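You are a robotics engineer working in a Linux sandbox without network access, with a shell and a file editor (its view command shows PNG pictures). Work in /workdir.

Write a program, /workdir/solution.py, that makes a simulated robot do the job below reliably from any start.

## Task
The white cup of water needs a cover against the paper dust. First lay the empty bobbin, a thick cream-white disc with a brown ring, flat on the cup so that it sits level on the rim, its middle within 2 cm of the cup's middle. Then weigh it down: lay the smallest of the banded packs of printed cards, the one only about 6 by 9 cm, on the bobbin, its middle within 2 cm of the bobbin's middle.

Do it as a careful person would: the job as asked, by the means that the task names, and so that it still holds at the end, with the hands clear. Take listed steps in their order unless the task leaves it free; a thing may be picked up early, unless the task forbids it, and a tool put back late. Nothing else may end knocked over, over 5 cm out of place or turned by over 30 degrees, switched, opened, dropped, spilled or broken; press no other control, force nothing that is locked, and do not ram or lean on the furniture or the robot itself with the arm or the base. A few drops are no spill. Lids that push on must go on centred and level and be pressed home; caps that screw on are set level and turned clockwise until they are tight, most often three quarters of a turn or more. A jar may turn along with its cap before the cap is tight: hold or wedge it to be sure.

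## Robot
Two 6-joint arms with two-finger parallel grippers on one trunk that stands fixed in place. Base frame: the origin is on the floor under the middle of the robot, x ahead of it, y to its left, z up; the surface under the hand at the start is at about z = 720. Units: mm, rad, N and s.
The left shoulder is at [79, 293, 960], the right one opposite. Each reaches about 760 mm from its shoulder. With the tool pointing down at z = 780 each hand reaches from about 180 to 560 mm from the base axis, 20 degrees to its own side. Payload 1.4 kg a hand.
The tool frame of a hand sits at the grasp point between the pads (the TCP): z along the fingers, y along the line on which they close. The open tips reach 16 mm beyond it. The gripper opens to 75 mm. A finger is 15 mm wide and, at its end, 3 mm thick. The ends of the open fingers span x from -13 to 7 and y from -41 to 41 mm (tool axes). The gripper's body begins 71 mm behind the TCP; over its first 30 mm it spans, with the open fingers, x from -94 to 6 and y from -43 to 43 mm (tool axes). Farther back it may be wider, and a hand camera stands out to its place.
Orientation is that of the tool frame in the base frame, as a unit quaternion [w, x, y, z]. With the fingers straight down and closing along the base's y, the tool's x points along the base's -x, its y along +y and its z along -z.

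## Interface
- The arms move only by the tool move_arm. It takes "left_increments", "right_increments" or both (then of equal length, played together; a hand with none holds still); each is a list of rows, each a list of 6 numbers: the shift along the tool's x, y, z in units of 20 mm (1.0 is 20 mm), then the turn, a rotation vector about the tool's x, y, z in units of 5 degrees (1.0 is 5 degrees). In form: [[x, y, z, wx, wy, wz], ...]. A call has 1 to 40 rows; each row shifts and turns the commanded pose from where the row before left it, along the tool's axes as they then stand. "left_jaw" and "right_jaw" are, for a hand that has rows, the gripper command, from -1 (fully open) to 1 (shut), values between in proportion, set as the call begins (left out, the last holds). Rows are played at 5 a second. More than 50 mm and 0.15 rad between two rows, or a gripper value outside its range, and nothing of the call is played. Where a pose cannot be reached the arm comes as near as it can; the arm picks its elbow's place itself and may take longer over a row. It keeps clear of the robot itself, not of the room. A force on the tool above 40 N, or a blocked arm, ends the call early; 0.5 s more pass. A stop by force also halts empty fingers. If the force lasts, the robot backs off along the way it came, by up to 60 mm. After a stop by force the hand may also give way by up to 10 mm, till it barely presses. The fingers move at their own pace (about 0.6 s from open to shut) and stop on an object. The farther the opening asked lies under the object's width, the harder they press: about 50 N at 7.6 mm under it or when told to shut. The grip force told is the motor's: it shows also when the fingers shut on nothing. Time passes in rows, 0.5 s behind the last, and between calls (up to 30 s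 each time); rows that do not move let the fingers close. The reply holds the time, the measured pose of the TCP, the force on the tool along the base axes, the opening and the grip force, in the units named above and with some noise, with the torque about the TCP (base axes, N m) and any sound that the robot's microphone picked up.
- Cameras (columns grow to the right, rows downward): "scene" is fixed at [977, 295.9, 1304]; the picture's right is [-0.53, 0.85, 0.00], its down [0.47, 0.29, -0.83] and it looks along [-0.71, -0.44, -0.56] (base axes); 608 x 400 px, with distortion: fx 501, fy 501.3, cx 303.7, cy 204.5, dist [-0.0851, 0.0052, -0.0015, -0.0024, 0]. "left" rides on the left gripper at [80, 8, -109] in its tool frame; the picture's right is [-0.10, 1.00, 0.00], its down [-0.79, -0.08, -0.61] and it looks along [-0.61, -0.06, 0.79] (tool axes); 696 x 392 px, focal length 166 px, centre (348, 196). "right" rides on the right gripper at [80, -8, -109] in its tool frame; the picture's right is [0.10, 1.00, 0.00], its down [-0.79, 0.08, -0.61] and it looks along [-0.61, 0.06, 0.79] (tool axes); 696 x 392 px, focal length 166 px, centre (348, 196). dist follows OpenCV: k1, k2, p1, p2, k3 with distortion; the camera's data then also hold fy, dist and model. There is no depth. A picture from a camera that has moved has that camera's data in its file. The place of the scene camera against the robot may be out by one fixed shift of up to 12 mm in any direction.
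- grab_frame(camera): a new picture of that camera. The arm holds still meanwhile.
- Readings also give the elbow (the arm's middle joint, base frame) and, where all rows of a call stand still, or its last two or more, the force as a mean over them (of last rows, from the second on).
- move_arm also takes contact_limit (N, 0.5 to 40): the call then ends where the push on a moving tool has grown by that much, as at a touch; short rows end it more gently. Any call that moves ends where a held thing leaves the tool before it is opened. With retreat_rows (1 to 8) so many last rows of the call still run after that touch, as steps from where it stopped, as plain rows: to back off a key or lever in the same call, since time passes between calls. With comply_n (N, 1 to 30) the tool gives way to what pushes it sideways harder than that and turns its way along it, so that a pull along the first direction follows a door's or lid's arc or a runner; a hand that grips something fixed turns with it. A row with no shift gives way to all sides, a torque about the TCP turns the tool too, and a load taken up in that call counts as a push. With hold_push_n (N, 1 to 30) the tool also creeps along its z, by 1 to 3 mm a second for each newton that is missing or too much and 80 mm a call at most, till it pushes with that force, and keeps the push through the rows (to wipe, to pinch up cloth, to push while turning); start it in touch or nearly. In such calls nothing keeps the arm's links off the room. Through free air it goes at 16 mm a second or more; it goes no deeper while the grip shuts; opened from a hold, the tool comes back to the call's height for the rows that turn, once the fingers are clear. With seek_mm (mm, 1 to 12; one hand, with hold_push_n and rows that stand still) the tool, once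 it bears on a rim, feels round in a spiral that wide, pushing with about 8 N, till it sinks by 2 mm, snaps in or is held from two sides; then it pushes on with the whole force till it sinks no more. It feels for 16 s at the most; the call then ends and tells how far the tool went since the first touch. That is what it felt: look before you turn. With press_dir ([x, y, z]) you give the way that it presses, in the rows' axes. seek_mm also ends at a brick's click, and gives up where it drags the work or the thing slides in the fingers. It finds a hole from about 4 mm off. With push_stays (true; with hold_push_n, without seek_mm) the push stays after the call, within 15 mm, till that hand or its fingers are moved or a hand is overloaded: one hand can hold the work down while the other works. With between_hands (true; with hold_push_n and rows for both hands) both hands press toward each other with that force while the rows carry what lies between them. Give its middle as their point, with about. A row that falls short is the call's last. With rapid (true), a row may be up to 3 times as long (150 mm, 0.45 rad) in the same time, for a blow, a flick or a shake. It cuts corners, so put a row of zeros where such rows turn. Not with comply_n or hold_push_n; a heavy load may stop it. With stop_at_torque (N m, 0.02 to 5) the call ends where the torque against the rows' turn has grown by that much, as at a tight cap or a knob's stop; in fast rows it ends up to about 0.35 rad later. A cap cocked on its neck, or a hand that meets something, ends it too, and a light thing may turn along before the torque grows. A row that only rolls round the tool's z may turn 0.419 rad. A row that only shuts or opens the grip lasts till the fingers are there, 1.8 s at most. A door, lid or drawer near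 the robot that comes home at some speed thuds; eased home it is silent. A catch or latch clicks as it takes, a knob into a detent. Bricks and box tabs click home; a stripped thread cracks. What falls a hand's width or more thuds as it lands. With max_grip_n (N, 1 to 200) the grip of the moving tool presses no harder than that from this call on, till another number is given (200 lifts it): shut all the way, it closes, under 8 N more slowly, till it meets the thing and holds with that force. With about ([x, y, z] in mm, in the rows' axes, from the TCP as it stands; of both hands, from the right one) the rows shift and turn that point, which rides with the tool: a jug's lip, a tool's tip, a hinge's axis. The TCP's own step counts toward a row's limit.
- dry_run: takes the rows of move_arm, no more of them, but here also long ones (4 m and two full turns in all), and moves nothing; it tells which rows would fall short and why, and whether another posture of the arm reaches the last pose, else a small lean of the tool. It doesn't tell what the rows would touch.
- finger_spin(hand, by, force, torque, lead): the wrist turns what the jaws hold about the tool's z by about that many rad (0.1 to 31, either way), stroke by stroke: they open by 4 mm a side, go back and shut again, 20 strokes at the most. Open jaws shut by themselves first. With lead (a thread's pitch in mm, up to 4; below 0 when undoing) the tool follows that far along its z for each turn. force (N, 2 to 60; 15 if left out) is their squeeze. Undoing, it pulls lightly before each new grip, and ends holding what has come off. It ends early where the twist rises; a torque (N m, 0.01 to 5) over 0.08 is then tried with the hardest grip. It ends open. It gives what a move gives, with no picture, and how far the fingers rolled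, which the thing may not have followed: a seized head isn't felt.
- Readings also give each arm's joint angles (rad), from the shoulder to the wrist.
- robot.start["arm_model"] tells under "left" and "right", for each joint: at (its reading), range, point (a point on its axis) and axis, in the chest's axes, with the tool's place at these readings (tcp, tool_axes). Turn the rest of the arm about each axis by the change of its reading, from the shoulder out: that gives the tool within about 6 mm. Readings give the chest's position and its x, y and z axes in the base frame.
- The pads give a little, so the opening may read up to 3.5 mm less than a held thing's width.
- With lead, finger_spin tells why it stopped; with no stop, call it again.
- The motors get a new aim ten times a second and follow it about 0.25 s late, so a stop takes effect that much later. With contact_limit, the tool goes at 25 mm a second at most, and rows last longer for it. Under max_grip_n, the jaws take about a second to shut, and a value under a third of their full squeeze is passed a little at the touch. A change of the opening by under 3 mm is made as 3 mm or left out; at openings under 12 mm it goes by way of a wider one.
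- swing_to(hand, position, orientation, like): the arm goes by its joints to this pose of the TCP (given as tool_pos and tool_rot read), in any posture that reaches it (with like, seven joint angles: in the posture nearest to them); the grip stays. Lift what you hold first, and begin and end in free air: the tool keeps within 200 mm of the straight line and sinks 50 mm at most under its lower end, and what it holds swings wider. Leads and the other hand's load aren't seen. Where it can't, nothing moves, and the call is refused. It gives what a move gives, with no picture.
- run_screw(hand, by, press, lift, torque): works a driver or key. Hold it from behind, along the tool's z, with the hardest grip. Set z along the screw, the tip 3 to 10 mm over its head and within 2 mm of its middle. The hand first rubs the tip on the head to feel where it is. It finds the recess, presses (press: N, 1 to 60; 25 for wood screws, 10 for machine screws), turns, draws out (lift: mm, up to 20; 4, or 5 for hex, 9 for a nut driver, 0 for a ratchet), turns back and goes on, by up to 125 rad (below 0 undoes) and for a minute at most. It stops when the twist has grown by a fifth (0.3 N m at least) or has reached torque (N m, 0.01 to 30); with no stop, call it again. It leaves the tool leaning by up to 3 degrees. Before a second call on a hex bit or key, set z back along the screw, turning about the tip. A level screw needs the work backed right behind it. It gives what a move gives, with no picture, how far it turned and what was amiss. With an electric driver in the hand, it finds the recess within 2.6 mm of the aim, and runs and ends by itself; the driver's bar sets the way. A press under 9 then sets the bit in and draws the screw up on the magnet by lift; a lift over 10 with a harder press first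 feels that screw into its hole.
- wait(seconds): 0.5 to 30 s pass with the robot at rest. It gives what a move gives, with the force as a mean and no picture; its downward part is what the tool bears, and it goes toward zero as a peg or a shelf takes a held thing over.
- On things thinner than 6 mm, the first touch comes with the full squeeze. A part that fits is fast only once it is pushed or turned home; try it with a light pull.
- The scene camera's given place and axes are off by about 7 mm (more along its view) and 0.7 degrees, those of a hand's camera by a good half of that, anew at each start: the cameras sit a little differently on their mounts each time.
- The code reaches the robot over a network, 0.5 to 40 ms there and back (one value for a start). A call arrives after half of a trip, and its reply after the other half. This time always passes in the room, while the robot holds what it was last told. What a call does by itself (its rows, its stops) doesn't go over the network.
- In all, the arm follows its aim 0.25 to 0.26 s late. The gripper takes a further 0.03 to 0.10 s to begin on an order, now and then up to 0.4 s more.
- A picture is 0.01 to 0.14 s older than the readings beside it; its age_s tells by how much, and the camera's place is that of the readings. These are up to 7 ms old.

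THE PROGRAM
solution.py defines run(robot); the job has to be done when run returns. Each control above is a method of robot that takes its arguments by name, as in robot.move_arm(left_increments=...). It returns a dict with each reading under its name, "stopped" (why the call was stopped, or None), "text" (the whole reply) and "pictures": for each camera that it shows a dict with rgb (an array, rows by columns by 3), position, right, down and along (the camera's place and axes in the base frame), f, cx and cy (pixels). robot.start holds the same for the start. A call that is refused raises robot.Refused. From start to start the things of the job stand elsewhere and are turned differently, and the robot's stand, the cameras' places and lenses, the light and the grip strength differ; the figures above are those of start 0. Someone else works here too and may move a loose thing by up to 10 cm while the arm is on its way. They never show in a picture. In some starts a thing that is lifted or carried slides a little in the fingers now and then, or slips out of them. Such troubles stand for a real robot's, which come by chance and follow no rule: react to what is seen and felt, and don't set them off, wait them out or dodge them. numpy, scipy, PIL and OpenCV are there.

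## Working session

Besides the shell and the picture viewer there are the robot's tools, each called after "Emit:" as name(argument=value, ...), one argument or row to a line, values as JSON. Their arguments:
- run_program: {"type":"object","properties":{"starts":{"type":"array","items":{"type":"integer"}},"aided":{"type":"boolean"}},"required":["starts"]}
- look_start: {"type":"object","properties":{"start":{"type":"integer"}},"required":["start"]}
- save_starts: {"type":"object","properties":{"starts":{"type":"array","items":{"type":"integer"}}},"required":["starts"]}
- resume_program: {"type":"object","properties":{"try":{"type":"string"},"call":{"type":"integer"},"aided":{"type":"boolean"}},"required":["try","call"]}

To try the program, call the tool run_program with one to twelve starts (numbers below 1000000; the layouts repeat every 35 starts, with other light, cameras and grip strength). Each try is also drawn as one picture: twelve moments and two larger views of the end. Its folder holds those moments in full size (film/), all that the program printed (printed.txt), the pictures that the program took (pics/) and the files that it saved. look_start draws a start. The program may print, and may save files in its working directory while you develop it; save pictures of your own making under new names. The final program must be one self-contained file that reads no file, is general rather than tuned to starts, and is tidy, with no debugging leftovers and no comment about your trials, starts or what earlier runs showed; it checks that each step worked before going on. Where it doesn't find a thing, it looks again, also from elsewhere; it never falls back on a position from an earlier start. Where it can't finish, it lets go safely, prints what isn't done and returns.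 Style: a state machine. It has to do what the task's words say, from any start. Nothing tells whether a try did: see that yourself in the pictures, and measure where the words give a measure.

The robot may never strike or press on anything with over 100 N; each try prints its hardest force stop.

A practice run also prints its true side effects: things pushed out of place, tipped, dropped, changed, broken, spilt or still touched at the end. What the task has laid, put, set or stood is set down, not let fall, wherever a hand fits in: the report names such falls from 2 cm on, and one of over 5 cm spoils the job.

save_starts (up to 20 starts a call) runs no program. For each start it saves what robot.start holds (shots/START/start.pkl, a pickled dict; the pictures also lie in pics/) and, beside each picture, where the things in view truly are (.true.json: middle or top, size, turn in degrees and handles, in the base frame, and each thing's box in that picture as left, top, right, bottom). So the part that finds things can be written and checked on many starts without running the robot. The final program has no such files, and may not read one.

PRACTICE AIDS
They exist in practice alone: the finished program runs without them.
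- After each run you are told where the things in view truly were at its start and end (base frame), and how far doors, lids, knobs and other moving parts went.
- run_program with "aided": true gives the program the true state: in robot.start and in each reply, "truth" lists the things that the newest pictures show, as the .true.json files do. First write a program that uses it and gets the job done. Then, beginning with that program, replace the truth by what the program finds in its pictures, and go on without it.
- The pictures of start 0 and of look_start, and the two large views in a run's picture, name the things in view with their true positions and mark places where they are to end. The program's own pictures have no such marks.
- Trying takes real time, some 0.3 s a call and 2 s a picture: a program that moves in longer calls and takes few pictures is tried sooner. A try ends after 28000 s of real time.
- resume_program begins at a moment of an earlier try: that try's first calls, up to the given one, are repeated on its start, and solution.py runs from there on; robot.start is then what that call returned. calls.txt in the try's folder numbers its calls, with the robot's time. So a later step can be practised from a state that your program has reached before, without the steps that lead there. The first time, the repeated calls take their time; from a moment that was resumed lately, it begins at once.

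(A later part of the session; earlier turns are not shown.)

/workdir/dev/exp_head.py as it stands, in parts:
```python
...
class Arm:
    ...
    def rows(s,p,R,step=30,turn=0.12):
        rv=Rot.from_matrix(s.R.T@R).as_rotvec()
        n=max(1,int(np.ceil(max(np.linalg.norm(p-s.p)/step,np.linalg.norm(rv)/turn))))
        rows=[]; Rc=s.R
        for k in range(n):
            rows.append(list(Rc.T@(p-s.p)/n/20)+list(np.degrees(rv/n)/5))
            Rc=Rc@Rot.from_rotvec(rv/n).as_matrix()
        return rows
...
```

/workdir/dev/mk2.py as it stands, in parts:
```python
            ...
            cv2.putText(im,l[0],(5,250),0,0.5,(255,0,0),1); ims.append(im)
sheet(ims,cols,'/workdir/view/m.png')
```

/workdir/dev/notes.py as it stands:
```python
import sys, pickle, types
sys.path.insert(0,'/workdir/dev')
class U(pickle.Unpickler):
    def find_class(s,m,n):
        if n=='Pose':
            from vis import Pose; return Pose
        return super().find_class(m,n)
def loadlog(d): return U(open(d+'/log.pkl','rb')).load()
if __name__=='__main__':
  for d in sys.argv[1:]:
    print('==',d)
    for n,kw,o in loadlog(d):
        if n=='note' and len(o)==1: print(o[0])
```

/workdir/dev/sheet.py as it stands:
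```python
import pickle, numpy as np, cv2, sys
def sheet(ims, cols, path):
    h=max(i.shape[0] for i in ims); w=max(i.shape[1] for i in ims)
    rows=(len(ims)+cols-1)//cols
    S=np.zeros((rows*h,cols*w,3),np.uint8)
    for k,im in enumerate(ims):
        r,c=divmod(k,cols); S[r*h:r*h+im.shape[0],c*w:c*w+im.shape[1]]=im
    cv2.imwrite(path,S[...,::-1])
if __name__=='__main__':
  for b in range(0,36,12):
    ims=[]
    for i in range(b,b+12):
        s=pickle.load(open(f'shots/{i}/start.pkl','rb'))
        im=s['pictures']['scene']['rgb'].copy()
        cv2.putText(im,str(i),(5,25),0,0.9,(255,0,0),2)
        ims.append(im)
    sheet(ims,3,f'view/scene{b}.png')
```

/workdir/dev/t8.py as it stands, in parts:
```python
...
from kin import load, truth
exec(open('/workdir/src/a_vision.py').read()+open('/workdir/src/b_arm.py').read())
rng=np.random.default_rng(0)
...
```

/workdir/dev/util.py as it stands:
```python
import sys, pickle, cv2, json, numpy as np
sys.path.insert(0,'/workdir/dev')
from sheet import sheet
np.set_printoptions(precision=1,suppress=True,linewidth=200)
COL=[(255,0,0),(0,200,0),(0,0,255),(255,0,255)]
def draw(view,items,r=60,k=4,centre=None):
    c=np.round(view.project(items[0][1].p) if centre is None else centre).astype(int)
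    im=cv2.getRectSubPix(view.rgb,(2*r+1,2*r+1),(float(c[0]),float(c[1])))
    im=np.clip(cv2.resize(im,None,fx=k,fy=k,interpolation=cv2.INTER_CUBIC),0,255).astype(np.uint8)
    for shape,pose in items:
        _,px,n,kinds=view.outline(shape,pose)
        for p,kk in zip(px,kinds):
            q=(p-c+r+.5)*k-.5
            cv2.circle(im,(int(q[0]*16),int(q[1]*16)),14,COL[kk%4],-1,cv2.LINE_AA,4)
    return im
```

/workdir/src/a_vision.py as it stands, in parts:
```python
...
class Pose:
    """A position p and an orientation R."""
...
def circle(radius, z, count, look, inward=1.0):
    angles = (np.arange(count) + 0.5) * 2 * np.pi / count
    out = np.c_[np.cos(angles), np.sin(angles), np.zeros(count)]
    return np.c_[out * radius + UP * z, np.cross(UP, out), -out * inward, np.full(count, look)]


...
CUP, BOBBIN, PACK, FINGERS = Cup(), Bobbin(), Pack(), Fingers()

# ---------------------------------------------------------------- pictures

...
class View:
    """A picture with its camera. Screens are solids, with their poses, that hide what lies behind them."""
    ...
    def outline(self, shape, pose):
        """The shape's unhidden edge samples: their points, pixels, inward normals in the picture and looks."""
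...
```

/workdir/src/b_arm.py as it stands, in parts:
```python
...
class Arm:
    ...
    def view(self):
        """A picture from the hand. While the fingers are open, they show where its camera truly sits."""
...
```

```bash
cd /workdir && python3 dev/notes.py runs/007_start22 | head -40; python3 dev/notes.py runs/007_start0 | cut -c1-220 | head -150
```

```text
== runs/007_start22
# survey call 0
  -- picture 0 scene call 1 E[ 385 -166  733] t0 W[ 532 -252  758] t0 S[430  -8 735] t0
     search cup z758 q0.74 [ 531.9 -236.5  759.5]
     search bobbin z733 q0.88 [ 386.8 -151.4  735.2]
     search pack z735 q0.73 [425.5   2.9 729.9]
# plan call 1
   grip bobbin right h24 t33.0 o0 cost -0.3 spot None twist [0. 0. 0.] mount q0.50
# approach call 1
  -- picture 1 right call 7 E[ 385 -166  733] t0 W[ 532 -252  758] t0 S[580 730 820] t0
     fit bobbin q0.88 [ 390.5 -151.8  745.2] d [ 5.6  0.8 12.2] lean [-3.1  2.5] doubt 35.0
   grip bobbin right h23 t33.0 o0 cost -0.3 spot None twist [ 1.5  3.5 -1. ] mount q0.94
# reach_in call 7
  -- picture 2 right call 9 E[ 385 -166  733] t0 W[ 532 -252  758] t0 S[580 730 820] t0
     fit bobbin q0.81 [ 384.6 -159.6  742.3] d [ 0.2 -0.1  0.3] lean [-0.3  0.1] doubt 12.0
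   follow 3 miss [-0.2  0.7  0.5] lag [ 1.2 -0.5  1.3] slack 320
  -- picture 3 right call 13 E[ 361 -241  733] t0 W[ 532 -252  758] t0 S[580 730 820] t0
     fit bobbin q0.03 [ 381.9 -153.   747.6] d [-2.6  7.1  5.4] lean [0. 0.] doubt 6.0
!! SETBACK the bobbin is no longer where it was
# recover call 13
!! SETBACK right hand out of reach, approached as far as the arm can
# recover call 17
!! SETBACK right hand out of reach, approached as far as the arm can
# recover call 19
!! SETBACK right hand out of reach, approached as far as the arm can
# recover call 21
!! SETBACK right hand out of reach, approached as far as the arm can
# recover call 23
!! SETBACK right hand out of reach, approached as far as the arm can
# recover call 25
!! SETBACK right hand out of reach, approached as far as the arm can
# recover call 27
!! SETBACK right hand out of reach, approached as far as the arm can
# recover call 29
!! SETBACK right hand out of reach, approached as far as the arm can
# recover call 31
!! SETBACK right hand out of reach, approached as far as the arm can
# finish call 33
!! SETBACK right hand out of reach, approached as far as the arm can
# finish call 34
== runs/007_start0
# survey call 0
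  -- picture 0 scene call 1 E[ 433 -117  733] t0 W[641 -90 758] t0 S[508 122 735] t0
     search cup z758 q0.79 [652.1 -94.7 762.6]
     search bobbin z733 q0.82 [ 444.1 -124.4  737.2]
     search pack z735 q0.75 [512.9 113.  736.4]
# plan call 1
   grip bobbin right h24 t40.5 o0 cost 1.7 spot None twist [0. 0. 0.] mount q0.50
# approach call 1
  -- picture 1 right call 6 E[ 433 -117  733] t0 W[641 -90 758] t0 S[580 630 820] t0
     fit bobbin q0.87 [ 427.2 -131.3  715.3] d [-13.   -3.7 -17.7] lean [ 2.7 -4. ] doubt 35.0
   grip bobbin right h25 t43.5 o0 cost 3.6 spot None twist [-0.6 -4.8  0.5] mount q0.70
# reach_in call 6
  -- picture 2 right call 8 E[ 434 -113  733] t0 W[641 -90 758] t0 S[580 630 820] t0
     fit bobbin q0.81 [ 439.2 -120.6  719.7] d [0.2 2.7 0.6] lean [ 0.2 -0.1] doubt 12.0
   follow 4 miss [-2.4 -1.7 -0.7] lag [3.2 1.1 3.3] slack 269
  -- picture 3 right call 13 E[450 -60 733] t0 W[641 -90 758] t0 S[580 630 820] t0
     fit bobbin q0.11 [ 434.2 -111.6  728.1] d [-5.1  8.8  8.3] lean [ 0. -0.] doubt 6.0
!! SETBACK the bobbin is no longer where it was
# recover call 13
# survey call 17
  -- picture 4 scene call 18 E[450 -60 733] t0 W[641 -90 758] t0 S[580 630 820] t0
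     search cup z758 q0.79 [652.  -94.7 762.6]
     search bobbin z733 q0.82 [458.2 -69.1 735.2]
     search pack z735 q0.75 [512.9 113.  736.4]
# plan call 18
   grip bobbin right h30 t45.0 o0 cost 4.3 spot None twist [-0.7 -4.9  0.6] mount q0.84
# approach call 18
  -- picture 5 right call 21 E[450 -60 733] t0 W[641 -90 758] t0 S[580 630 820] t0
     fit bobbin q0.86 [457.1 -67.7 721.2] d [  0.9   2.8 -11.8] lean [ 0.1 -0.3] doubt 35.0
   grip bobbin right h30 t45.0 o0 cost 4.4 spot None twist [-0.6 -5.2  0.5] mount q0.84
# reach_in call 21
  -- picture 6 right call 23 E[450 -60 733] t0 W[641 -90 758] t0 S[580 630 820] t0
     fit bobbin q0.79 [457.3 -65.9 721.2] d [-0.5  1.6 -0.2] lean [0.1 0.1] doubt 12.0
   follow 3 miss [0.8 1.3 1.6] lag [ 0.5 -0.9  2.2] slack 232
  -- picture 7 right call 27 E[450 -60 733] t0 W[641 -90 758] t0 S[580 630 820] t0
     fit bobbin q0.69 [456.9 -64.6 720.8] d [-0.3  1.2 -0.4] lean [0.1 0.1] doubt 6.0
   follow 5 miss [0.3 0.5 0.4] lag [ 2.4 -0.1  3.2] slack 226
  -- picture 8 right call 33 E[450 -60 733] t0 W[641 -90 758] t0 S[580 630 820] t0
     fit bobbin q0.54 [455.5 -63.6 720.8] d [-1.4  0.9  0. ] lean [-0.1 -0.1] doubt 6.0
   follow 2 miss [0.1 0.4 0.4] lag [ 1.5 -1.2  2.8] slack 211
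  -- picture 9 right call 36 E[450 -60 733] t0 W[641 -90 758] t0 S[580 630 820] t0
     fit bobbin q0.54 [456.  -63.3 720.7] d [ 0.5  0.3 -0.1] lean [-0.  -0.3] doubt 6.0
   follow 2 miss [ 0.2 -0.5  0.3] lag [ 0.9 -0.4  3.2] slack 197
  -- picture 10 right call 39 E[450 -60 733] t0 W[641 -90 758] t0 S[580 630 820] t0
     fit bobbin q0.52 [456.9 -63.5 720.8] d [ 0.9 -0.2 -0. ] lean [0.  0.3] doubt 6.0
# grasp call 39
  -- picture 11 right call 41 E[449 -59 733] t0 W[641 -90 758] t0 S[580 630 820] t0
     fit bobbin q0.53 [456.9 -62.8 720.9] d [0.4 0.2 0.3] lean [-0.1  0.2] doubt 8.0
     in hand [ 5.4 -0.  12.8] open 68.4 9.5
# lift call 41
# carry call 42
# aim call 44
  -- picture 12 right call 45 E[ 608 -101  854] t0 W[641 -90 758] t0 S[580 630 820] t0
     fit bobbin q0.55 [ 615.6 -105.4  842.2] d [0.  0.3 0.2] lean [-0.  1.] doubt 8.0
     in hand [ 5.1  0.2 12.8] open 68.4 9.0
     fit cup q0.69 [646.5 -95.9 747.3] d [-4.2 -0.6  1.4] lean [0.2 0.4] doubt 35.0
   follow 4 miss [-0.  -0.8 -0.4] lag [-1.5  2.2  3.9] slack 29
  -- picture 13 right call 50 E[637 -91 829] t0 W[641 -90 758] t0 S[580 630 820] t0
     fit bobbin q0.52 [645.9 -94.5 817.8] d [ 0.2  0.2 -0.1] lean [-0.4 -0.2] doubt 8.0
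     in hand [ 5.   0.3 13. ] open 68.4 9.2
     fit cup q0.61 [644.  -96.6 749.6] d [-1.6 -1.1  2.6] lean [-0.3 -0.1] doubt 6.0
# lay call 50
   lower (gap,lag,fz) 18.2/6.9/1 15.8/7.0/2 13.2/6.9/1 12.0/8.2/1 10.5/9.2/1 7.3/8.5/1 4.3/8.0/2 2.1/8.3/1 -0.4/8.3/1 -3.1/8.1/1 -3.0/10.7/2 -3.5/12.7/3 -3.6/15.1/3 -3.4/10.3/1
   lower miss [-3.1 -0.7  3.4] slack 37
# inspect call 67
  -- picture 14 right call 68 E[639 -93 808] t0 W[641 -90 758] t0 S[580 630 820] t0
     fit bobbin q0.56 [649.8 -94.9 795.2] d [ 2.3  1.1 -1.6] lean [0.  0.2] doubt 6.0
     fit cup q0.69 [647.7 -93.8 750.7] d [3.5 3.1 1. ] lean [0.3 0.2] doubt 6.0
# survey call 69
  -- picture 15 scene call 70 E[639 -93 808] t0 W[641 -90 758] t0 S[580 630 820] t0
     search cup z758 q0.48 [656.7 -88.7 769.1]
     search bobbin z733 q0.28 [ 600.2 -158.9  739.3]
     search bobbin z808 q0.75 [655.3 -91.1 819.9]
     search pack z735 q0.76 [512.7 112.9 736.1]
# plan call 70
   grip pack right h43 t45.0 o0 cost 4.5 spot None twist [-0.8 -4.8  0.7] mount q0.84
# approach call 70
  -- picture 16 right call 73 E[639 -93 808] t0 W[641 -90 758] t0 S[580 630 820] t0
     fit pack q0.87 [517.2 115.6 726.8] d [ 5.4  3.1 -8.2] lean [-0.4  0.1] doubt 35.0
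   grip pack right h44 t43.5 o10 cost 4.9 spot None twist [-0.6 -4.5  0.5] mount q0.84
# reach_in call 73
  -- picture 17 right call 75 E[639 -93 808] t0 W[641 -90 758] t0 S[580 630 820] t0
     fit pack q0.83 [517.8 115.5 728.4] d [0.8 1.1 1.9] lean [-0.3 -0.1] doubt 12.0
   follow 3 miss [ 0.2 -0.8  0.2] lag [-3.1 -0.2  2.4] slack 58
  -- picture 18 right call 79 E[639 -93 808] t0 W[641 -90 758] t0 S[580 630 820] t0
     fit pack q0.75 [518.3 115.9 728.5] d [0.4 0.8 0.2] lean [-0.2 -0.1] doubt 6.0
   follow 4 miss [ 0.5 -0.1  0.6] lag [-3.4  0.2  2.7] slack 50
  -- picture 19 right call 84 E[639 -93 808] t0 W[641 -90 758] t0 S[580 630 820] t0
     fit pack q0.68 [517.6 116.8 728.7] d [-0.7  1.1  0.2] lean [-0.1 -0.3] doubt 6.0
# grasp call 84
  -- picture 20 right call 86 E[639 -93 808] t0 W[641 -90 758] t0 S[580 630 820] t0
     fit pack q0.68 [518.7 115.9 728.6] d [-2.2 -2.2 -2.2] lean [0.3 0.1] doubt 8.0
     in hand [-0.8 -0.1 15.8] open 59.7 23.4
# lift call 86
# carry call 87
# aim call 90
  -- picture 21 right call 91 E[639 -93 808] t0 W[641 -90 758] t0 S[580 630 820] t0
     fit pack q0.61 [ 612.1 -111.9  853. ] d [ 0.4 -0.1  0.1] lean [ 1.4 -2.2] doubt 8.0
     in hand [-1.2 -0.3 15.9] open 59.7 23.8
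     fit bobbin q0.57 [663.9 -89.6 784.3] d [ 11.3   9.2 -15.2] lean [-0.9  0.3] doubt 35.0
   follow 5 miss [-0.1 -0.1 -0.9] lag [-5.  -0.7 -3.4] slack 24
  -- picture 22 right call 97 E[639 -93 808] t0 W[641 -90 758] t0 S[580 630 820] t0
     fit pack q0.42 [663.5 -89.8 832.1] d [ 0.   0.9 -0.3] lean [-0.3 -0.4] doubt 8.0
     in hand [-1.2  0.5 16.3] open 59.7 22.9
     fit bobbin q0.49 [660.3 -90.9 787.8] d [-3.2 -0.   4.3] lean [ 0.2 -0.3] doubt 6.0
# aim call 98
  -- picture 23 right call 99 E[619 -97 808] t0 W[641 -90 758] t0 S[580 630 820] t0
     fit pack q0.55 [ 621.5 -106.2  831. ] d [-0.1 -1.   0.3] lean [ 1.  -2.8] doubt 8.0
     in hand [-1.1 -0.4 15.9] open 59.7 23.4
     fit bobbin q0.68 [ 628.  -100.   795.8] d [-35.5  -9.1  12.3] lean [ 0.  -0.2] doubt 35.0
# carry call 99
# aim call 102
  -- picture 24 right call 103 E[619 -97 808] t0 W[641 -90 758] t0 S[580 630 820] t0
     fit pack q0.65 [ 591.1 -115.4  851.5] d [ 0.   0.3 -0. ] lean [ 1.  -2.5] doubt 8.0
     in hand [-1.1 -0.2 16. ] open 59.7 23.2
     fit bobbin q0.68 [630.3 -98.7 791.6] d [ 2.2  1.3 -4.3] lean [-0.2  0.4] doubt 35.0
   follow 4 miss [ 0.1 -0.6 -0.2] lag [-4.6 -4.4 -4.6] slack 60
  -- picture 25 right call 108 E[619 -97 808] t0 W[641 -90 758] t0 S[580 630 820] t0
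     fit pack q0.50 [629.9 -98.1 839.5] d [ 0.1  0.2 -0.1] lean [-0.3  0.4] doubt 8.0
     in hand [-1.2 -0.1 16.1] open 59.7 23.4
     fit bobbin q0.63 [ 626.9 -100.4  795.2] d [-2.9 -1.6  4. ] lean [ 0.2 -0.4] doubt 6.0
# lay call 108
   lower (gap,lag,fz) 16.2/-2.0/0 14.7/-1.0/1 12.7/-0.5/1 10.7/0.0/0 7.5/-0.7/0 6.2/0.5/1 3.6/0.4/1 1.5/0.8/1 1.0/2.8/1 0.7/5.0/1 0.8/7.6/2 1.0/2.8/0
   lower miss [-3.1 -1.2 -1. ] slack 69
# inspect call 123
  -- picture 26 right call 124 E[621 -96 808] t0 W[641 -90 758] t0 S[580 630 820] t0
     fit pack q0.57 [629.9 -99.4 821.9] d [-0.9 -0.5 -2.7] lean [1.6 0. ] doubt 6.0
     fit bobbin q0.72 [ 628.7 -101.8  793.9] d [ 1.4 -1.5 -1.3] lean [ 0.1 -0.2] doubt 6.0
     fit cup q0.72 [651.6 -96.1 749. ] d [-1.   2.6 -0. ] lean [0.1 0. ] doubt 6.0
!! SETBACK the bobbin lies askew, 24 mm off the cup's middle
# recover call 124
# survey call 127
  -- picture 27 scene call 128 E[621 -96 808] t0 W[641 -90 758] t0 S[580 630 820] t0
     search cup z758 q0.49 [654.3 -91.6 766.2]
     search bobbin z733 q0.20 [ 621.  -132.3  736.5]
     search bobbin z808 q0.26 [ 646.2 -102.   804. ]
     search pack z735 q0.38 [ 556.  -177.2  745.9]
     search pack z836 q0.68 [ 629.9 -104.3  835.1]
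# plan call 128
  -- picture 28 scene call 129 E[621 -96 808] t0 W[641 -90 758] t0 S[580 630 820] t0
   grip pack right h18 t39.0 o0 cost 7.6 spot [474.7 -13.5 735. ] twist [ 0.6 -4.  -0.5] mount q0.91
# approach call 129
  -- picture 29 right call 132 E[621 -96 808] t0 W[641 -90 758] t0 S[580 630 820] t0
     fit pack q0.66 [ 628.4 -105.   823.9] d [ -2.2  -1.5 -12.1] lean [ 1.1 -0.3] doubt 35.0
   grip pack right h19 t39.0 o0 cost 7.6 spot [473.5 -11.7 723.5] twist [-0.2 -4.7  0.1] mount q0.91
# reach_in call 132
  -- picture 30 right call 134 E[621 -96 808] t0 W[641 -90 758] t0 S[580 630 820] t0
     fit pack q0.70 [628.7 -99.2 826. ] d [-0.7  2.5  1.4] lean [ 0.5 -0.1] doubt 12.0
   follow 4 miss [0.8 0.1 2.8] lag [-0.3 -1.6  3.3] slack 26
```

```bash
cd /workdir && cat > dev/raw.py <<'EOF'
import sys
from util import *
from notes import loadlog
from scipy.spatial.transform import Rotation as R
d=sys.argv[1]; a,b=int(sys.argv[2]),int(sys.argv[3]); c=0
for n,kw,o in loadlog(d):
    if n in('note','fit','start'): continue
    c+=1
    if a<=c<=b:
        if n!='move_arm': print(c,n,kw); continue
        s='left' if 'left_increments' in kw else 'right'; rows=np.array(kw[s+'_increments']); q=o[s+'_tool_rot']; M=R.from_quat(q[1:]+q[:1]).as_matrix()
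        print(c,s[0],'t%.1f'%o['t'],len(rows),'rows shift',M@rows[:,:3].sum(0)*20,'->',np.array(o[s+'_tool_pos']),'tilt %.1f'%np.degrees(np.arccos(-M[2,2])),'F',o[s+'_force'],'q',np.degrees(o[s+'_joint angles'])[[0,1,3,4,5,6]],'open',o[s+'_opening'],o['stopped'] or '',[ (k,o[k]) for k in o if 'reach' in k or 'sound' in k or 'hear' in k or 'micro' in k] or '')
EOF
python3 dev/raw.py runs/007_start22 13 21; python3 dev/raw.py runs/007_start0 86 123;  python3 dev/notes.py runs/007_start7 | cut -c1-200 | grep -v "search cup" | sed -n 1,150p
```

```text
13 grab_frame {'camera': 'right'}
14 wait {'seconds': 0.5}
15 r t18.5 4 rows shift [-16.6  -6.9  25. ] -> [ 336.  -180.2  806. ] tilt 36.3 F [3.6, 2.2, -4.7] q [ 22.1   3.9 151.5 -11.5  87.6   0.1] open 75.1  
16 r t19.7 3 rows shift [-29.6 -12.3  29.9] -> [ 307.9 -193.4  837.3] tilt 36.4 F [3.3, 1.9, -1.6] q [ 21.6 -10.9 154.7  -0.1  87.4   0. ] open 75.1  
17 r t21.4 6 rows shift [-44.1 -19.6 102.8] -> [ 263.7 -210.7  926.2] tilt 35.8 F [1.1, -0.7, -1.4] q [ 21.7 -35.5 145.7  34.   87.3   0. ] open 75.1  [('right hand out of reach, approached as far as the arm can', "row 6 (row 6: the arm would meet the robot's body; short by 12.0 mm and 0.0 rad)")]
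18 wait {'seconds': 0.5}
19 r t23.1 4 rows shift [-16.5  -7.2  25. ] -> [ 263.7 -210.7  926.3] tilt 35.8 F [1.3, -1.3, -2.1] q [ 21.7 -35.5 145.7  34.   87.3   0. ] open 75.1  [('right hand out of reach, approached as far as the arm can', "row 1 (row 1: the arm would meet the robot's body; short by 7.0 mm and 0.0 rad)")]
20 wait {'seconds': 0.5}
21 r t24.9 4 rows shift [-16.5  -7.2  25. ] -> [ 263.8 -210.7  926.4] tilt 35.8 F [0.4, 0.5, -2.5] q [ 21.7 -35.5 145.6  34.   87.3   0. ] open 75.1  [('right hand out of reach, approached as far as the arm can', "row 1 (row 1: the arm would meet the robot's body; short by 8.0 mm and 0.0 rad)")]
86 grab_frame {'camera': 'right'}
87 r t83.5 4 rows shift [ 0.2  2.8 34.6] -> [503.4 103.3 750.2] tilt 38.0 F [-1.8, -1.8, -1.7] q [42.1 64.3 64.7 12.9 88.9 -1.6] open 59.7  
88 r t85.2 6 rows shift [ -1.4   0.4 111.1] -> [499.5  96.8 859.3] tilt 35.5 F [0.1, -0.1, -3.8] q [41.9 55.5 54.8 34.1 88.7 -2. ] open 59.7  
89 r t88.4 13 rows shift [  51.5 -233.5    0.8] -> [ 601.  -115.   863.9] tilt 37.6 F [-1.9, 0.7, -1.9] q [18.9 47.4 69.5 25.5 90.2 -0.2] open 59.7  
90 r t89.1 1 rows shift [0. 0. 0.] -> [ 601.1 -115.3  864.1] tilt 37.5 F [-2.3, 0.1, -2.1] q [18.9 47.4 69.5 25.5 90.2 -0.2] open 59.7  
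91 grab_frame {'camera': 'right'}
92 r t90.3 2 rows shift [10.2  4.2 -4.4] -> [ 612.7 -110.1  867. ] tilt 41.4 F [-1.0, 0.7, -1.1] q [18.7 47.3 70.8 20.5 89.   0.4] open 59.7  
93 r t91.2 2 rows shift [  8.3   2.9 -12.1] -> [ 618.1 -107.8  856.6] tilt 41.2 F [-12.9, -4.1, -1.5] q [18.7 49.7 68.9 20.2 89.1  0.4] open 59.7  
94 r t92.2 2 rows shift [13.4  5.  -6.1] -> [ 634.6 -101.7  853.3] tilt 42.1 F [-14.5, -5.1, -0.9] q [18.7 53.7 62.8 21.3 88.8  0.4] open 59.7  
95 r t93.2 2 rows shift [ 7.   2.9 -7.2] -> [643.1 -99.3 847.1] tilt 40.9 F [-15.5, -3.8, -1.7] q [18.6 57.9 55.6 25.5 88.7  0.6] open 59.7  
96 r t94.1 2 rows shift [ 8.8  4.8 -5.3] -> [652.1 -94.4 842.9] tilt 40.9 F [3.2, 0.4, 0.6] q [18.8 61.7 49.4 28.  88.8  0.6] open 59.7  
97 grab_frame {'camera': 'right'}
98 r t95.5 3 rows shift [-37.  -12.9  20.4] -> [ 610.6 -109.6  842.1] tilt 38.2 F [5.3, 1.4, -3.3] q [18.8 51.1 68.2 22.5 89.   0.4] open 59.7  
99 grab_frame {'camera': 'right'}
100 r t96.6 1 rows shift [-7.  -2.4 12.9] -> [ 603.5 -112.8  855.4] tilt 35.4 F [-0.6, -0.1, -2.7] q [18.7 50.7 64.6 29.2 88.9  0.3] open 59.7  
101 r t97.5 2 rows shift [-26.9  -5.6   0.2] -> [ 580.3 -119.   862.7] tilt 38.4 F [6.9, 1.2, -2.6] q [18.9 41.8 80.  19.7 89.1  0.4] open 59.7  
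102 r t98.2 1 rows shift [0. 0. 0.] -> [ 580.1 -119.   862.5] tilt 38.4 F [6.5, 2.0, -1.8] q [18.9 41.8 80.  19.7 89.1  0.4] open 59.7  
103 grab_frame {'camera': 'right'}
104 r t99.5 2 rows shift [ 9.6  4.1 -3.2] -> [ 588.5 -115.3  863.1] tilt 41.8 F [-2.4, -1.3, -0.9] q [18.9 41.6 82.  14.5 88.8  0.3] open 59.7  
105 r t100.4 2 rows shift [10.6  4.3 -7.4] -> [ 597.9 -111.9  860.8] tilt 42.3 F [-7.8, -2.4, -0.7] q [18.9 43.7 79.2 14.8 88.8  0.3] open 59.7  
106 r t101.3 2 rows shift [10.7  4.9 -8.3] -> [ 610.5 -106.6  853.4] tilt 42.1 F [-8.0, -2.7, -0.6] q [19.  47.6 74.  16.4 88.8  0.6] open 59.7  
107 r t102.0 1 rows shift [ 7.9  3.8 -3.9] -> [ 618.3 -102.2  849.9] tilt 42.1 F [-6.9, -3.3, -0.6] q [19.1 49.9 70.5 17.5 88.9  0.6] open 59.7  
108 grab_frame {'camera': 'right'}
109 r t103.1 1 rows shift [-1.3 -1.1 -2.5] -> [ 618.3 -102.3  850. ] tilt 42.2 F [-1.2, -0.8, 0.5] q [19.1 49.9 70.6 17.4 88.9  0.6] open 59.7  
110 r t103.8 1 rows shift [-1.3 -1.  -2.5] -> [ 617.3 -102.5  848.5] tilt 42.1 F [0.7, -0.6, 0.7] q [19.1 49.8 71.  17.  88.9  0.6] open 59.7  
111 r t104.5 1 rows shift [-0.8 -0.9 -2.5] -> [ 616.9 -102.9  846.5] tilt 42.3 F [7.0, 2.2, 0.8] q [19.1 49.7 71.7 16.3 88.9  0.6] open 59.7  
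112 r t105.2 1 rows shift [-0.6 -0.7 -2.5] -> [ 616.7 -103.7  844.5] tilt 42.2 F [1.7, 0.1, 0.4] q [19.1 49.8 72.1 15.9 88.8  0.6] open 59.7  
113 r t106.0 1 rows shift [-0.5 -0.3 -2.5] -> [ 615.  -104.1  841.3] tilt 42.1 F [0.0, 0.0, 0.2] q [19.1 49.8 72.9 15.3 88.9  0.6] open 59.7  
114 r t106.7 1 rows shift [ 0.4 -0.1 -2.5] -> [ 615.7 -103.5  840. ] tilt 42.2 F [1.4, -0.4, 0.8] q [19.1 49.9 72.9 14.9 88.9  0.6] open 59.7  
115 r t107.4 1 rows shift [ 0.  -0.4 -2.5] -> [ 615.6 -104.   837.4] tilt 42.3 F [0.4, -0.3, 0.7] q [19.1 50.1 73.3 14.4 88.9  0.6] open 59.7  
116 r t108.1 1 rows shift [-0.  -0.  -2.5] -> [ 615.8 -103.9  835.3] tilt 42.3 F [-0.7, 0.5, 1.0] q [19.1 50.3 73.4 14.  88.9  0.6] open 59.7  
117 r t108.8 1 rows shift [-0.  -0.  -2.5] -> [ 616.8 -103.6  834.8] tilt 42.6 F [0.6, 0.5, 0.8] q [19.1 50.4 73.5 13.6 88.9  0.6] open 59.7  
118 r t109.5 1 rows shift [-0.  -0.  -2.5] -> [ 618.5 -103.3  834.5] tilt 43.1 F [-8.4, -3.0, 1.2] q [19.  50.5 73.6 12.8 88.8  0.5] open 59.7  
119 r t110.2 1 rows shift [-0.  -0.  -2.5] -> [ 618.7 -102.9  834.6] tilt 43.1 F [-2.2, -0.7, 1.9] q [19.1 50.5 73.6 12.7 88.8  0.5] open 59.7  
120 r t110.9 1 rows shift [0. 0. 5.] -> [ 618.9 -103.1  834.8] tilt 43.1 F [-5.4, -2.4, 0.5] q [19.  50.5 73.5 12.8 88.8  0.5] open 59.7  
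121 r t112.7 5 rows shift [0. 0. 0.] -> [ 619.1 -103.   834.9] tilt 43.3 F [-0.4, 0.5, 0.0] q [19.  50.5 73.6 12.6 88.8  0.5] open 74.8  
122 r t114.0 4 rows shift [-17.   -6.1  25. ] -> [ 605.3 -108.   852.2] tilt 43.3 F [6.6, 2.6, -1.9] q [19.  45.6 78.5 12.6 88.8  0.4] open 74.8  
123 r t115.1 3 rows shift [-30.3 -10.8  29.9] -> [ 576.  -119.   883.6] tilt 43.4 F [5.7, 2.9, -0.4] q [18.9 36.3 87.1 13.3 88.7  0.3] open 74.8  
== runs/007_start7
# survey call 0
  -- picture 0 scene call 1 E[390  24 733] t0 W[560  54 758] t0 S[481 184 735] t0
     search bobbin z733 q0.88 [400.   19.1 735.6]
     search pack z735 q0.81 [484.2 181.  733. ]
# plan call 1
   grip bobbin left h-40 t33.0 o0 cost -0.1 spot None twist [0. 0. 0.] mount q0.50
# approach call 1
  -- picture 1 left call 6 E[390  24 733] t0 W[560  54 758] t0 S[481 184 735] t0
     fit bobbin q0.86 [391.    3.1 747.6] d [ -6.3 -16.5  14.6] lean [4.  2.2] doubt 35.0
   grip bobbin left h-41 t33.0 o0 cost -0.2 spot None twist [-1.4  4.2  0.9] mount q0.96
# reach_in call 6
  -- picture 2 left call 8 E[390  24 733] t0 W[560  54 758] t0 S[481 184 735] t0
     fit bobbin q0.82 [383.3  12.  744.7] d [-2.3 -1.   1.4] lean [ 1.  -0.1] doubt 12.0
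   follow 3 miss [-0.3 -0.1  1. ] lag [ 1.8 -1.8  3.9] slack 249
  -- picture 3 left call 12 E[390  24 733] t0 W[560  54 758] t0 S[481 184 735] t0
     fit bobbin q0.70 [385.   13.2 744. ] d [ 1.5 -0.2 -0.4] lean [-0.1 -0.4] doubt 6.0
   follow 3 miss [-1.3  1.  -1.2] lag [-1.5  2.1  2.2] slack 239
  -- picture 4 left call 16 E[390  24 733] t0 W[560  54 758] t0 S[481 184 735] t0
     fit bobbin q0.64 [385.2  12.9 744.2] d [-0.1 -0.3 -0.1] lean [-0.3 -0. ] doubt 6.0
   follow 2 miss [-2.1  1.5 -1. ] lag [0.8 0.9 2.8] slack 227
  -- picture 5 left call 19 E[390  24 733] t0 W[560  54 758] t0 S[481 184 735] t0
     fit bobbin q0.66 [383.3  11.9 744.9] d [-1.8 -0.9  0.6] lean [-0.1 -0.4] doubt 6.0
   follow 2 miss [-0.3 -0.9 -0.4] lag [1.3 1.3 3.1] slack 214
  -- picture 6 left call 22 E[390  24 733] t0 W[560  54 758] t0 S[481 184 735] t0
     fit bobbin q0.63 [382.4  10.7 744.9] d [-1.  -1.2 -0.1] lean [-0.3 -0.1] doubt 6.0
# grasp call 22
  -- picture 7 left call 24 E[392  25 733] t0 W[560  54 758] t0 S[481 184 735] t0
     fit bobbin q0.62 [384.5  12.3 745. ] d [ 0.2  0.3 -0. ] lean [-0.2  0.3] doubt 8.0
     in hand [ 4.5  0.4 14.8] open 68.1 9.1
# lift call 24
# carry call 25
# aim call 27
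  -- picture 8 left call 28 E[525  64 851] t1 W[560  54 758] t0 S[481 184 735] t0
     fit bobbin q0.63 [522.7  56.3 862.2] d [ 0.1 -0.4 -0. ] lean [-0.1  0.6] doubt 8.0
     in hand [ 4.2  0.1 15. ] open 68.1 9.9
     fit cup q0.71 [553.6  51.8 773.3] d [-0.7  9.   5.5] lean [-0.4  0.1] doubt 35.0
   follow 4 miss [-1.2 -0.1 -0.6] lag [-0.8 -1.5  3.2] slack 78
  -- picture 9 left call 33 E[557  59 833] t0 W[560  54 758] t0 S[481 184 735] t0
     fit bobbin q0.65 [554.4  51.2 844.4] d [-0.2 -0.   0.1] lean [ 0.3 -0.6] doubt 8.0
     in hand [ 4.4 -0.  14.8] open 68.1 9.6
     fit cup q0.72 [554.5  48.6 772.2] d [ 1.1 -2.5 -1. ] lean [ 0.  -0.1] doubt 6.0
# lay call 33
   lower (gap,lag,fz) 17.9/1.9/1 16.8/3.3/1 15.4/4.4/1 12.9/4.4/1 12.8/6.8/1 9.4/5.9/1 6.3/5.3/3 5.7/7.2/2 3.2/7.2/2 1.0/7.5/1 -1.3/7.7/2 -3.2/8.3/2 -3.3/10.7/3 -3.0/13.5/4 -2.9/8.6/3
   lower miss [-1.9  0.9  2.9] slack 85
# inspect call 51
  -- picture 10 left call 52 E[560  57 808] t0 W[560  54 758] t0 S[481 184 735] t0
     fit bobbin q0.67 [560.5  50.9 819.8] d [ 3.9  3.3 -0.1] lean [ 0.1 -0.5] doubt 6.0
     fit cup q0.65 [559.3  46.7 769.6] d [ 4.6 -1.9 -2.6] lean [-0.2  0.3] doubt 6.0
# survey call 53
  -- picture 11 scene call 54 E[560  57 808] t0 W[560  54 758] t0 S[481 184 735] t0
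     search bobbin z733 q0.22 [507.5  76.6 739.5]
     search bobbin z808 q0.89 [559.1  55.  800.6]
     search pack z735 q0.79 [484.4 180.9 733.2]
# plan call 54
   grip pack left h42 t33.0 o0 cost 1.9 spot None twist [-1.8  3.4  1.2] mount q0.97
# approach call 54
  -- picture 12 left call 57 E[560  57 808] t0 W[560  54 758] t0 S[481 184 735] t0
     fit pack q0.70 [481.7 167.8 740.7] d [ -4.3 -12.1   5.7] lean [0.2 0.1] doubt 35.0
   grip pack left h47 t33.0 o0 cost 2.4 spot None twist [-2.   3.3  1.3] mount q0.97
# reach_in call 57
  -- picture 13 left call 59 E[560  57 808] t0 W[560  54 758] t0 S[481 184 735] t0
     fit pack q0.72 [482.  173.7 738.2] d [ 0.5  5.5 -2.5] lean [1.5 0.4] doubt 12.0
   follow 4 miss [-0.3  0.3  0.6] lag [ 3.2 -2.4  5. ] slack 154
  -- picture 14 left call 64 E[560  57 808] t0 W[560  54 758] t0 S[481 184 735] t0
     fit pack q0.69 [482.1 177.6 740.5] d [0.8 1.8 1.7] lean [1.4 0.3] doubt 6.0
   follow 4 miss [ 0.3  0.7 -0.7] lag [ 2.9 -2.   5.5] slack 158
  -- picture 15 left call 69 E[560  57 808] t0 W[560  54 758] t0 S[481 184 735] t0
     fit pack q0.69 [482.6 178.5 741.4] d [0.7 0.  0.6] lean [0.6 0.5] doubt 6.0
# grasp call 69
  -- picture 16 left call 71 E[560  57 808] t0 W[560  54 758] t0 S[481 184 735] t0
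     fit pack q0.70 [482.7 178.4 741.2] d [ 0.2 -0.2  0.6] lean [0.3 0.4] doubt 8.0
     in hand [ 1.  -0.3 11. ] open 59.7 21.3
# lift call 71
# carry call 72
# aim call 74
  -- picture 17 left call 75 E[560  57 808] t0 W[560  54 758] t0 S[529  71 871] t4
     fit pack q0.70 [526.9  61.7 881.8] d [ 0.   0.  -0.2] lean [-0.9 -0.7] doubt 8.0
     in hand [ 1.1 -0.2 11.1] open 59.7 21.4
     fit bobbin q0.80 [552.3  54.6 831.7] d [-8.4 13.7 18. ] lean [-0.6 -0.5] doubt 35.0
   follow 4 miss [-0.4 -0.8  0.2] lag [-4.   1.5 -2. ] slack 60
  -- picture 18 left call 80 E[560  57 808] t0 W[560  54 758] t0 S[554  62 868] t4
     fit pack q0.70 [553.2  54.8 879.8] d [ 0. -0. -0.] lean [-0.2 -0.3] doubt 8.0
     in hand [ 1.1 -0.3 11.2] open 59.7 21.6
     fit bobbin q0.47 [561.   52.  820.8] d [  8.1  -2.  -11.2] lean [0.1 0.4] doubt 6.0
# aim call 81
  -- picture 19 left call 82 E[560  57 808] t0 W[560  54 758] t0 S[517  79 880] t6
     fit pack q0.72 [516.9  71.3 891.9] d [ 0.1  0.  -0. ] lean [-0.9 -1.5] doubt 8.0
     in hand [ 1.1 -0.2 11.2] open 59.7 21.3
     fit bobbin q0.00 [559.   56.3 829.5] d [ 6.1  2.3 -2.6] lean [ 0. -0.] doubt 35.0
     search bobbin z832 q0.29 [819.9 220.9 831.5]
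  -- picture 20 scene call 83 E[560  57 808] t0 W[560  54 758] t0 S[517  79 880] t6
     search bobbin z808 q0.85 [559.4  54.9 800.8]
!! SETBACK the bobbin is not to be seen from the hand
# recover call 83
# carry call 84
# lay call 86
   lower (gap,lag,fz) 41.3/1.8/1 38.8/1.8/1 36.2/1.7/1 34.2/2.2/1 31.1/1.6/1 28.9/1.9/1 26.2/1.7/0 23.0/1.0/1 21.0/1.5/0 18.0/1.0/1 14.4/-0.1/1 11.9/-0.1/0 9.5/0.0/1 7.1/0.1/1 3.9/-0.6/1 2.4/0.4/1 0.6
   lower miss [-3.6 -0.5 -0.8] slack 153
# survey call 109
  -- picture 21 scene call 110 E[560  57 808] t0 W[560  54 758] t0 S[484 184 735] t0
     search bobbin z733 q0.22 [507.2  76.7 739.3]
     search bobbin z808 q0.89 [559.2  54.9 800.8]
     search pack z735 q0.77 [487.1 180.9 733.4]
     search pack z836 q0.42 [506.7 358.3 844.2]
# plan call 110
   grip pack left h42 t33.0 o0 cost 1.9 spot None twist [-4.4  1.   3. ] mount q0.97
# approach call 110
  -- picture 22 left call 114 E[560  57 808] t0 W[560  54 758] t0 S[484 184 735] t0
     fit pack q0.85 [484.5 179.4 741.3] d [-4.  -0.6  6.3] lean [-0.4  0.3] doubt 35.0
   grip pack left h46 t33.0 o0 cost 2.3 spot None twist [-4.3  1.4  3. ] mount q0.97
# reach_in call 114
  -- picture 23 left call 116 E[560  57 808] t0 W[560  54 758] t0 S[484 184 735] t0
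     fit pack q0.82 [484.2 177.6 740.6] d [ 0.6 -1.  -0.3] lean [0.1 0.2] doubt 12.0
   follow 4 miss [ 0.1  0.2 -0.7] lag [ 2.  -0.7  6.3] slack 158
  -- picture 24 left call 121 E[560  57 808] t0 W[560  54 758] t0 S[484 184 735] t0
     fit pack q0.77 [485.2 178.7 741.1] d [1.3 0.9 0.6] lean [0.3 0.3] doubt 6.0
   follow 5 miss [ 1.2 -0.2  1.8] lag [ 3.  -0.8  5. ] slack 161
  -- picture 25 left call 127 E[560  57 808] t0 W[560  54 758] t0 S[484 184 735] t0
     fit pack q0.65 [485.1 178.3 741.6] d [ 0.1 -0.5  0.5] lean [-0.1  0.2] doubt 6.0
# grasp call 127
  -- picture 26 left call 129 E[560  57 808] t0 W[560  54 758] t0 S[482 186 735] t0
     fit pack q0.72 [483.8 180.  741.8] d [0.6 0.5 0.6] lean [ 0.  -0.1] doubt 8.0
     in hand [-0.1 -0.1  8.9] open 59.7 21.5
# lift call 129
# carry call 130
# aim call 132
  -- picture 27 left call 133 E[560  57 808] t0 W[560  54 758] t0 S[525  79 851] t6
     fit pack q0.48 [525.1  71.9 864.2] d [ -0.4   0.7 -16.4] lean [3.1 4.8] doubt 8.0
     in hand [ 9.1  0.3 22.4] open 59.2 22.1
     fit bobbin q0.00 [560.4  51.1 813.8] d [0. 0. 0.] lean [-0.6 -0.5] doubt 35.0
     search bobbin z814 q0.28 [856.2 231.1 816.1]
  -- picture 28 scene call 134 E[560  57 808] t0 W[560  54 758] t0 S[525  79 851] t6
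     search bobbin z808 q0.64 [560.3  54.5 802.2]
!! SETBACK the bobbin is not to be seen from the hand
# recover call 134
# carry call 135
# lay call 137
   lower (gap,lag,fz) 41.5/2.0/1 39.7/2.7/1 37.0/2.5/0 34.1/2.1/1 32.0/2.5/1 29.7/2.7/1 26.1/1.6/1 23.1/1.1/2 20.8/1.3/0 18.1/1.1/1 15.2/0.7/1 12.3/0.3/1 9.5/-0.0/1 6.2/-0.8/0 4.2/-0.3/1 4.0/2.0/2 3.4
   lower miss [ 0.2 -0.2 -3.4] slack 155
# survey call 159
  -- picture 29 scene call 160 E[560  62 808] t0 W[560  54 758] t0 S[483 183 735] t0
     search bobbin z733 q0.25 [507.8  79.  742. ]
     search bobbin z808 q0.88 [559.1  59.7 800.6]
     search pack z735 q0.76 [487.5 179.8 734.1]
     search pack z836 q0.42 [506.7 358.5 844.1]
# plan call 160
   grip pack left h42 t33.0 o0 cost 1.9 spot None twist [-5.   1.7  3.4] mount q0.97
# approach call 160
  -- picture 30 left call 164 E[560  62 808] t0 W[560  54 758] t0 S[483 183 735] t0
```

```bash
cd /workdir && python3 dev/notes.py runs/007_start7 | cut -c1-170 | grep -v "search\|follow" | sed -n 125,260p; cat > dev/show.py <<'EOF'
"""show.py run cols n1 n2 ... : pictures (by grab number) with the logged fits drawn"""
import sys, glob, os
sys.path.insert(0,'/workdir/src')
from util import *
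from notes import loadlog
from a_vision import *
SH={'cup':CUP,'bobbin':BOBBIN,'pack':PACK,'fingers':FINGERS}
def pics(d):
    L=loadlog(d); fs=[f for f in sorted(glob.glob(d+'/pics/*.png'),key=lambda f:int(os.path.basename(f).split('_')[0])) if not os.path.basename(f).startswith('000')]
    gs=[o['pictures'][kw['camera']] for n,kw,o in L if n=='grab_frame']
    assert len(fs)==len(gs),(len(fs),len(gs))
    return L,fs,gs
def pic(fs,gs,i): return dict(gs[i],rgb=cv2.imread(fs[i])[...,::-1].copy())
def overlay(im,view,shape,pose,x0,y0,k):
    _,px,n,kinds=view.outline(shape,pose)
    for p,kk in zip(px,kinds):
        q=(p-[x0,y0]+.5)*k-.5
        if abs(q).max()<5000: cv2.circle(im,(int(q[0]*16),int(q[1]*16)),14,COL[kk%4],-1,cv2.LINE_AA,4)
if __name__=='__main__':
    d=sys.argv[1]; L,fs,gs=pics(d); ims=[]; raw=os.environ.get('RAW'); full=os.environ.get('FULL')
    for i in map(int,sys.argv[3:]):
        p=pic(fs,gs,i); x0,y0,w,h,k=(238,30,220,200,2.4) if p['rgb'].shape[1]==696 and not full else (0,0,696,400,1)
        im=np.zeros((h,w,3),np.uint8); c=p['rgb'][y0:y0+h,x0:x0+w]; im[:c.shape[0],:c.shape[1]]=c
        im=cv2.resize(im,None,fx=k,fy=k,interpolation=cv2.INTER_CUBIC); t=str(i)
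        for n,kw,o in L:
            if n=='fit' and o['grab']==i and o['name']!='fingers':
                v=View(p,Pose(*o['cam'])); v.screens=[(s,Pose(a,b)) for s,a,b in o['screens']]
                if not raw: overlay(im,v,SH[o['name']],Pose(*o['pose']),x0,y0,k)
                t+=' %s %.2f'%(o['name'],o['q'])
        cv2.putText(im,t,(5,18),0,0.55,(255,0,0),2); ims.append(im)
    sheet(ims,int(sys.argv[2]),'/workdir/view/m.png')
EOF
python3 dev/show.py runs/007_start7 3 17 18 19 26 27 10; cp view/m.png view/m1.png; python3 dev/show.py runs/007_start0 3 21 22 23 24 25 26
```

```text
   grip pack left h46 t33.0 o0 cost 2.2 spot None twist [-4.7  1.9  3.2] mount q0.97
# reach_in call 164
  -- picture 31 left call 166 E[560  62 808] t0 W[560  54 758] t0 S[483 183 735] t0
     fit pack q0.80 [483.4 178.1 740.9] d [1.2 0.3 0.2] lean [ 0.2 -0. ] doubt 12.0
  -- picture 32 left call 172 E[560  62 808] t0 W[560  54 758] t0 S[483 183 735] t0
     fit pack q0.75 [484.9 178.1 741.4] d [ 1.4 -0.4  0.4] lean [0.3 0.2] doubt 6.0
  -- picture 33 left call 178 E[560  62 808] t0 W[560  54 758] t0 S[483 183 735] t0
     fit pack q0.68 [485.3 178.1 742.3] d [ 0.5 -0.2  0.9] lean [-0.1 -0.2] doubt 6.0
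# grasp call 178
  -- picture 34 left call 180 E[560  62 808] t0 W[560  54 758] t0 S[484 182 735] t0
     fit pack q0.70 [486.1 176.8 742.5] d [ 0.1  0.  -0. ] lean [-0.1  0.1] doubt 8.0
     in hand [ 1.4 -0.1  8.4] open 59.7 20.8
# lift call 180
# carry call 181
!! SETBACK stopped in row 5 (left hand): the held thing left the tool; the commanded pose is now the measured one
# recover call 182
# survey call 187
  -- picture 35 scene call 188 E[560  62 808] t0 W[560  54 758] t0 S[475 188 735] t0
# plan call 188
   grip pack left h44 t33.0 o0 cost 2.0 spot None twist [-4.9  1.6  3.4] mount q0.97
# approach call 188
  -- picture 36 left call 191 E[560  62 808] t0 W[560  54 758] t0 S[475 188 735] t0
     fit pack q0.85 [474.  183.4 740.6] d [-6.3 -0.9  5.6] lean [-0.3 -0.2] doubt 35.0
   grip pack left h48 t33.0 o0 cost 2.4 spot None twist [-4.6  1.6  3.2] mount q0.97
# reach_in call 191
  -- picture 37 left call 193 E[560  62 808] t0 W[560  54 758] t0 S[475 188 735] t0
     fit pack q0.84 [475.4 182.7 740.3] d [ 0.9  0.1 -0.2] lean [0.4 0. ] doubt 12.0
  -- picture 38 left call 198 E[560  62 808] t0 W[560  54 758] t0 S[475 188 735] t0
     fit pack q0.77 [476.6 183.3 741. ] d [ 1.2 -0.   0.5] lean [-0.3 -0.1] doubt 6.0
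  -- picture 39 left call 203 E[560  62 808] t0 W[560  54 758] t0 S[475 188 735] t0
     fit pack q0.68 [477.2 182.8 741.4] d [ 0.5 -0.3  0.3] lean [-0.   0.2] doubt 6.0
# grasp call 203
  -- picture 40 left call 205 E[560  62 808] t0 W[560  54 758] t0 S[475 188 735] t0
     fit pack q0.71 [477.7 181.9 741.4] d [ 0.2 -0.2  0.4] lean [0.3 0.3] doubt 8.0
     in hand [ 2.  -0.3 10.1] open 59.7 21.4
# lift call 205
# carry call 206
!! SETBACK stopped in row 7 (left hand): the held thing left the tool; the commanded pose is now the measured one
# recover call 208
# carry call 209
!! SETBACK the pack is not in the fingers
# recover call 210
# survey call 214
  -- picture 41 scene call 215 E[560  62 808] t0 W[560  54 758] t0 S[490 140 735] t0
# plan call 215
   grip pack left h10 t36.0 o0 cost 0.8 spot None twist [-4.8  1.6  3.3] mount q0.97
# approach call 215
  -- picture 42 left call 218 E[560  62 808] t0 W[560  54 758] t0 S[490 140 735] t0
     fit pack q0.84 [491.5 138.2 745.7] d [-3.3  2.4 10.7] lean [-0.7  1. ] doubt 35.0
   grip pack left h14 t36.0 o0 cost 1.0 spot None twist [-4.4  2.7  2.9] mount q0.97
# reach_in call 218
  -- picture 43 left call 220 E[560  62 808] t0 W[560  54 758] t0 S[490 140 735] t0
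     fit pack q0.83 [489.2 134.9 745.1] d [ 0.1 -1.7  0.3] lean [-0.3  0.3] doubt 12.0
  -- picture 44 left call 224 E[560  62 808] t0 W[560  54 758] t0 S[490 140 735] t0
     fit pack q0.73 [489.4 133.6 744.8] d [ 0.6 -0.9 -0.1] lean [-0.2 -0.2] doubt 6.0
  -- picture 45 left call 229 E[560  62 808] t0 W[560  54 758] t0 S[490 140 735] t0
     fit pack q0.68 [489.1 132.4 744.8] d [-0.4 -1.  -0. ] lean [ 0.3 -0. ] doubt 6.0
# grasp call 229
  -- picture 46 left call 231 E[560  62 808] t0 W[560  54 758] t0 S[490 139 735] t0
     fit pack q0.72 [489.3 131.3 745.1] d [-2.  -0.4 -1. ] lean [0.1 0. ] doubt 8.0
     in hand [ 5.4  0.1 10. ] open 59.7 22.0
# lift call 231
# carry call 232
!! SETBACK stopped in row 6 (left hand): the held thing left the tool; the commanded pose is now the measured one
# recover call 233
# carry call 234
!! SETBACK the pack is not in the fingers
# recover call 235
# survey call 239
  -- picture 47 scene call 240 E[560  62 808] t0 W[560  54 758] t0 S[477 146 735] t0
# plan call 240
   grip pack left h14 t33.0 o0 cost 0.6 spot None twist [-4.2  2.9  2.8] mount q0.97
# approach call 240
  -- picture 48 left call 243 E[560  62 808] t0 W[560  54 758] t0 S[477 146 735] t0
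     fit pack q0.87 [476.  141.4 743.3] d [-6.  -0.4  8.3] lean [-0.1  0.2] doubt 35.0
   grip pack left h18 t33.0 o0 cost 0.8 spot None twist [-4.2  3.   2.7] mount q0.97
# reach_in call 243
  -- picture 49 left call 245 E[560  62 808] t0 W[560  54 758] t0 S[477 146 735] t0
     fit pack q0.81 [476.1 140.  743.5] d [ 0.6 -1.1  0.4] lean [-0. -0.] doubt 12.0
  -- picture 50 left call 249 E[560  62 808] t0 W[560  54 758] t0 S[477 146 735] t0
     fit pack q0.73 [476.8 139.1 743.8] d [ 0.6 -0.9  0.3] lean [ 0.  -0.3] doubt 6.0
  -- picture 51 left call 255 E[560  62 808] t0 W[560  54 758] t0 S[477 146 735] t0
     fit pack q0.71 [477.  138.1 744.2] d [ 0.1 -1.1  0.4] lean [0.1 0.1] doubt 6.0
# grasp call 255
  -- picture 52 left call 257 E[560  62 808] t0 W[560  54 758] t0 S[477 146 735] t0
     fit pack q0.74 [476.5 138.6 744.3] d [-0.5 -0.1 -0.1] lean [-0.  0.] doubt 8.0
     in hand [2.2 0.  9.9] open 59.7 22.5
# lift call 257
# carry call 258
!! SETBACK stopped in row 6 (left hand): the held thing left the tool; the commanded pose is now the measured one
# recover call 259
# carry call 260
!! SETBACK the pack is not in the fingers
# finish call 261
cpu 48
```

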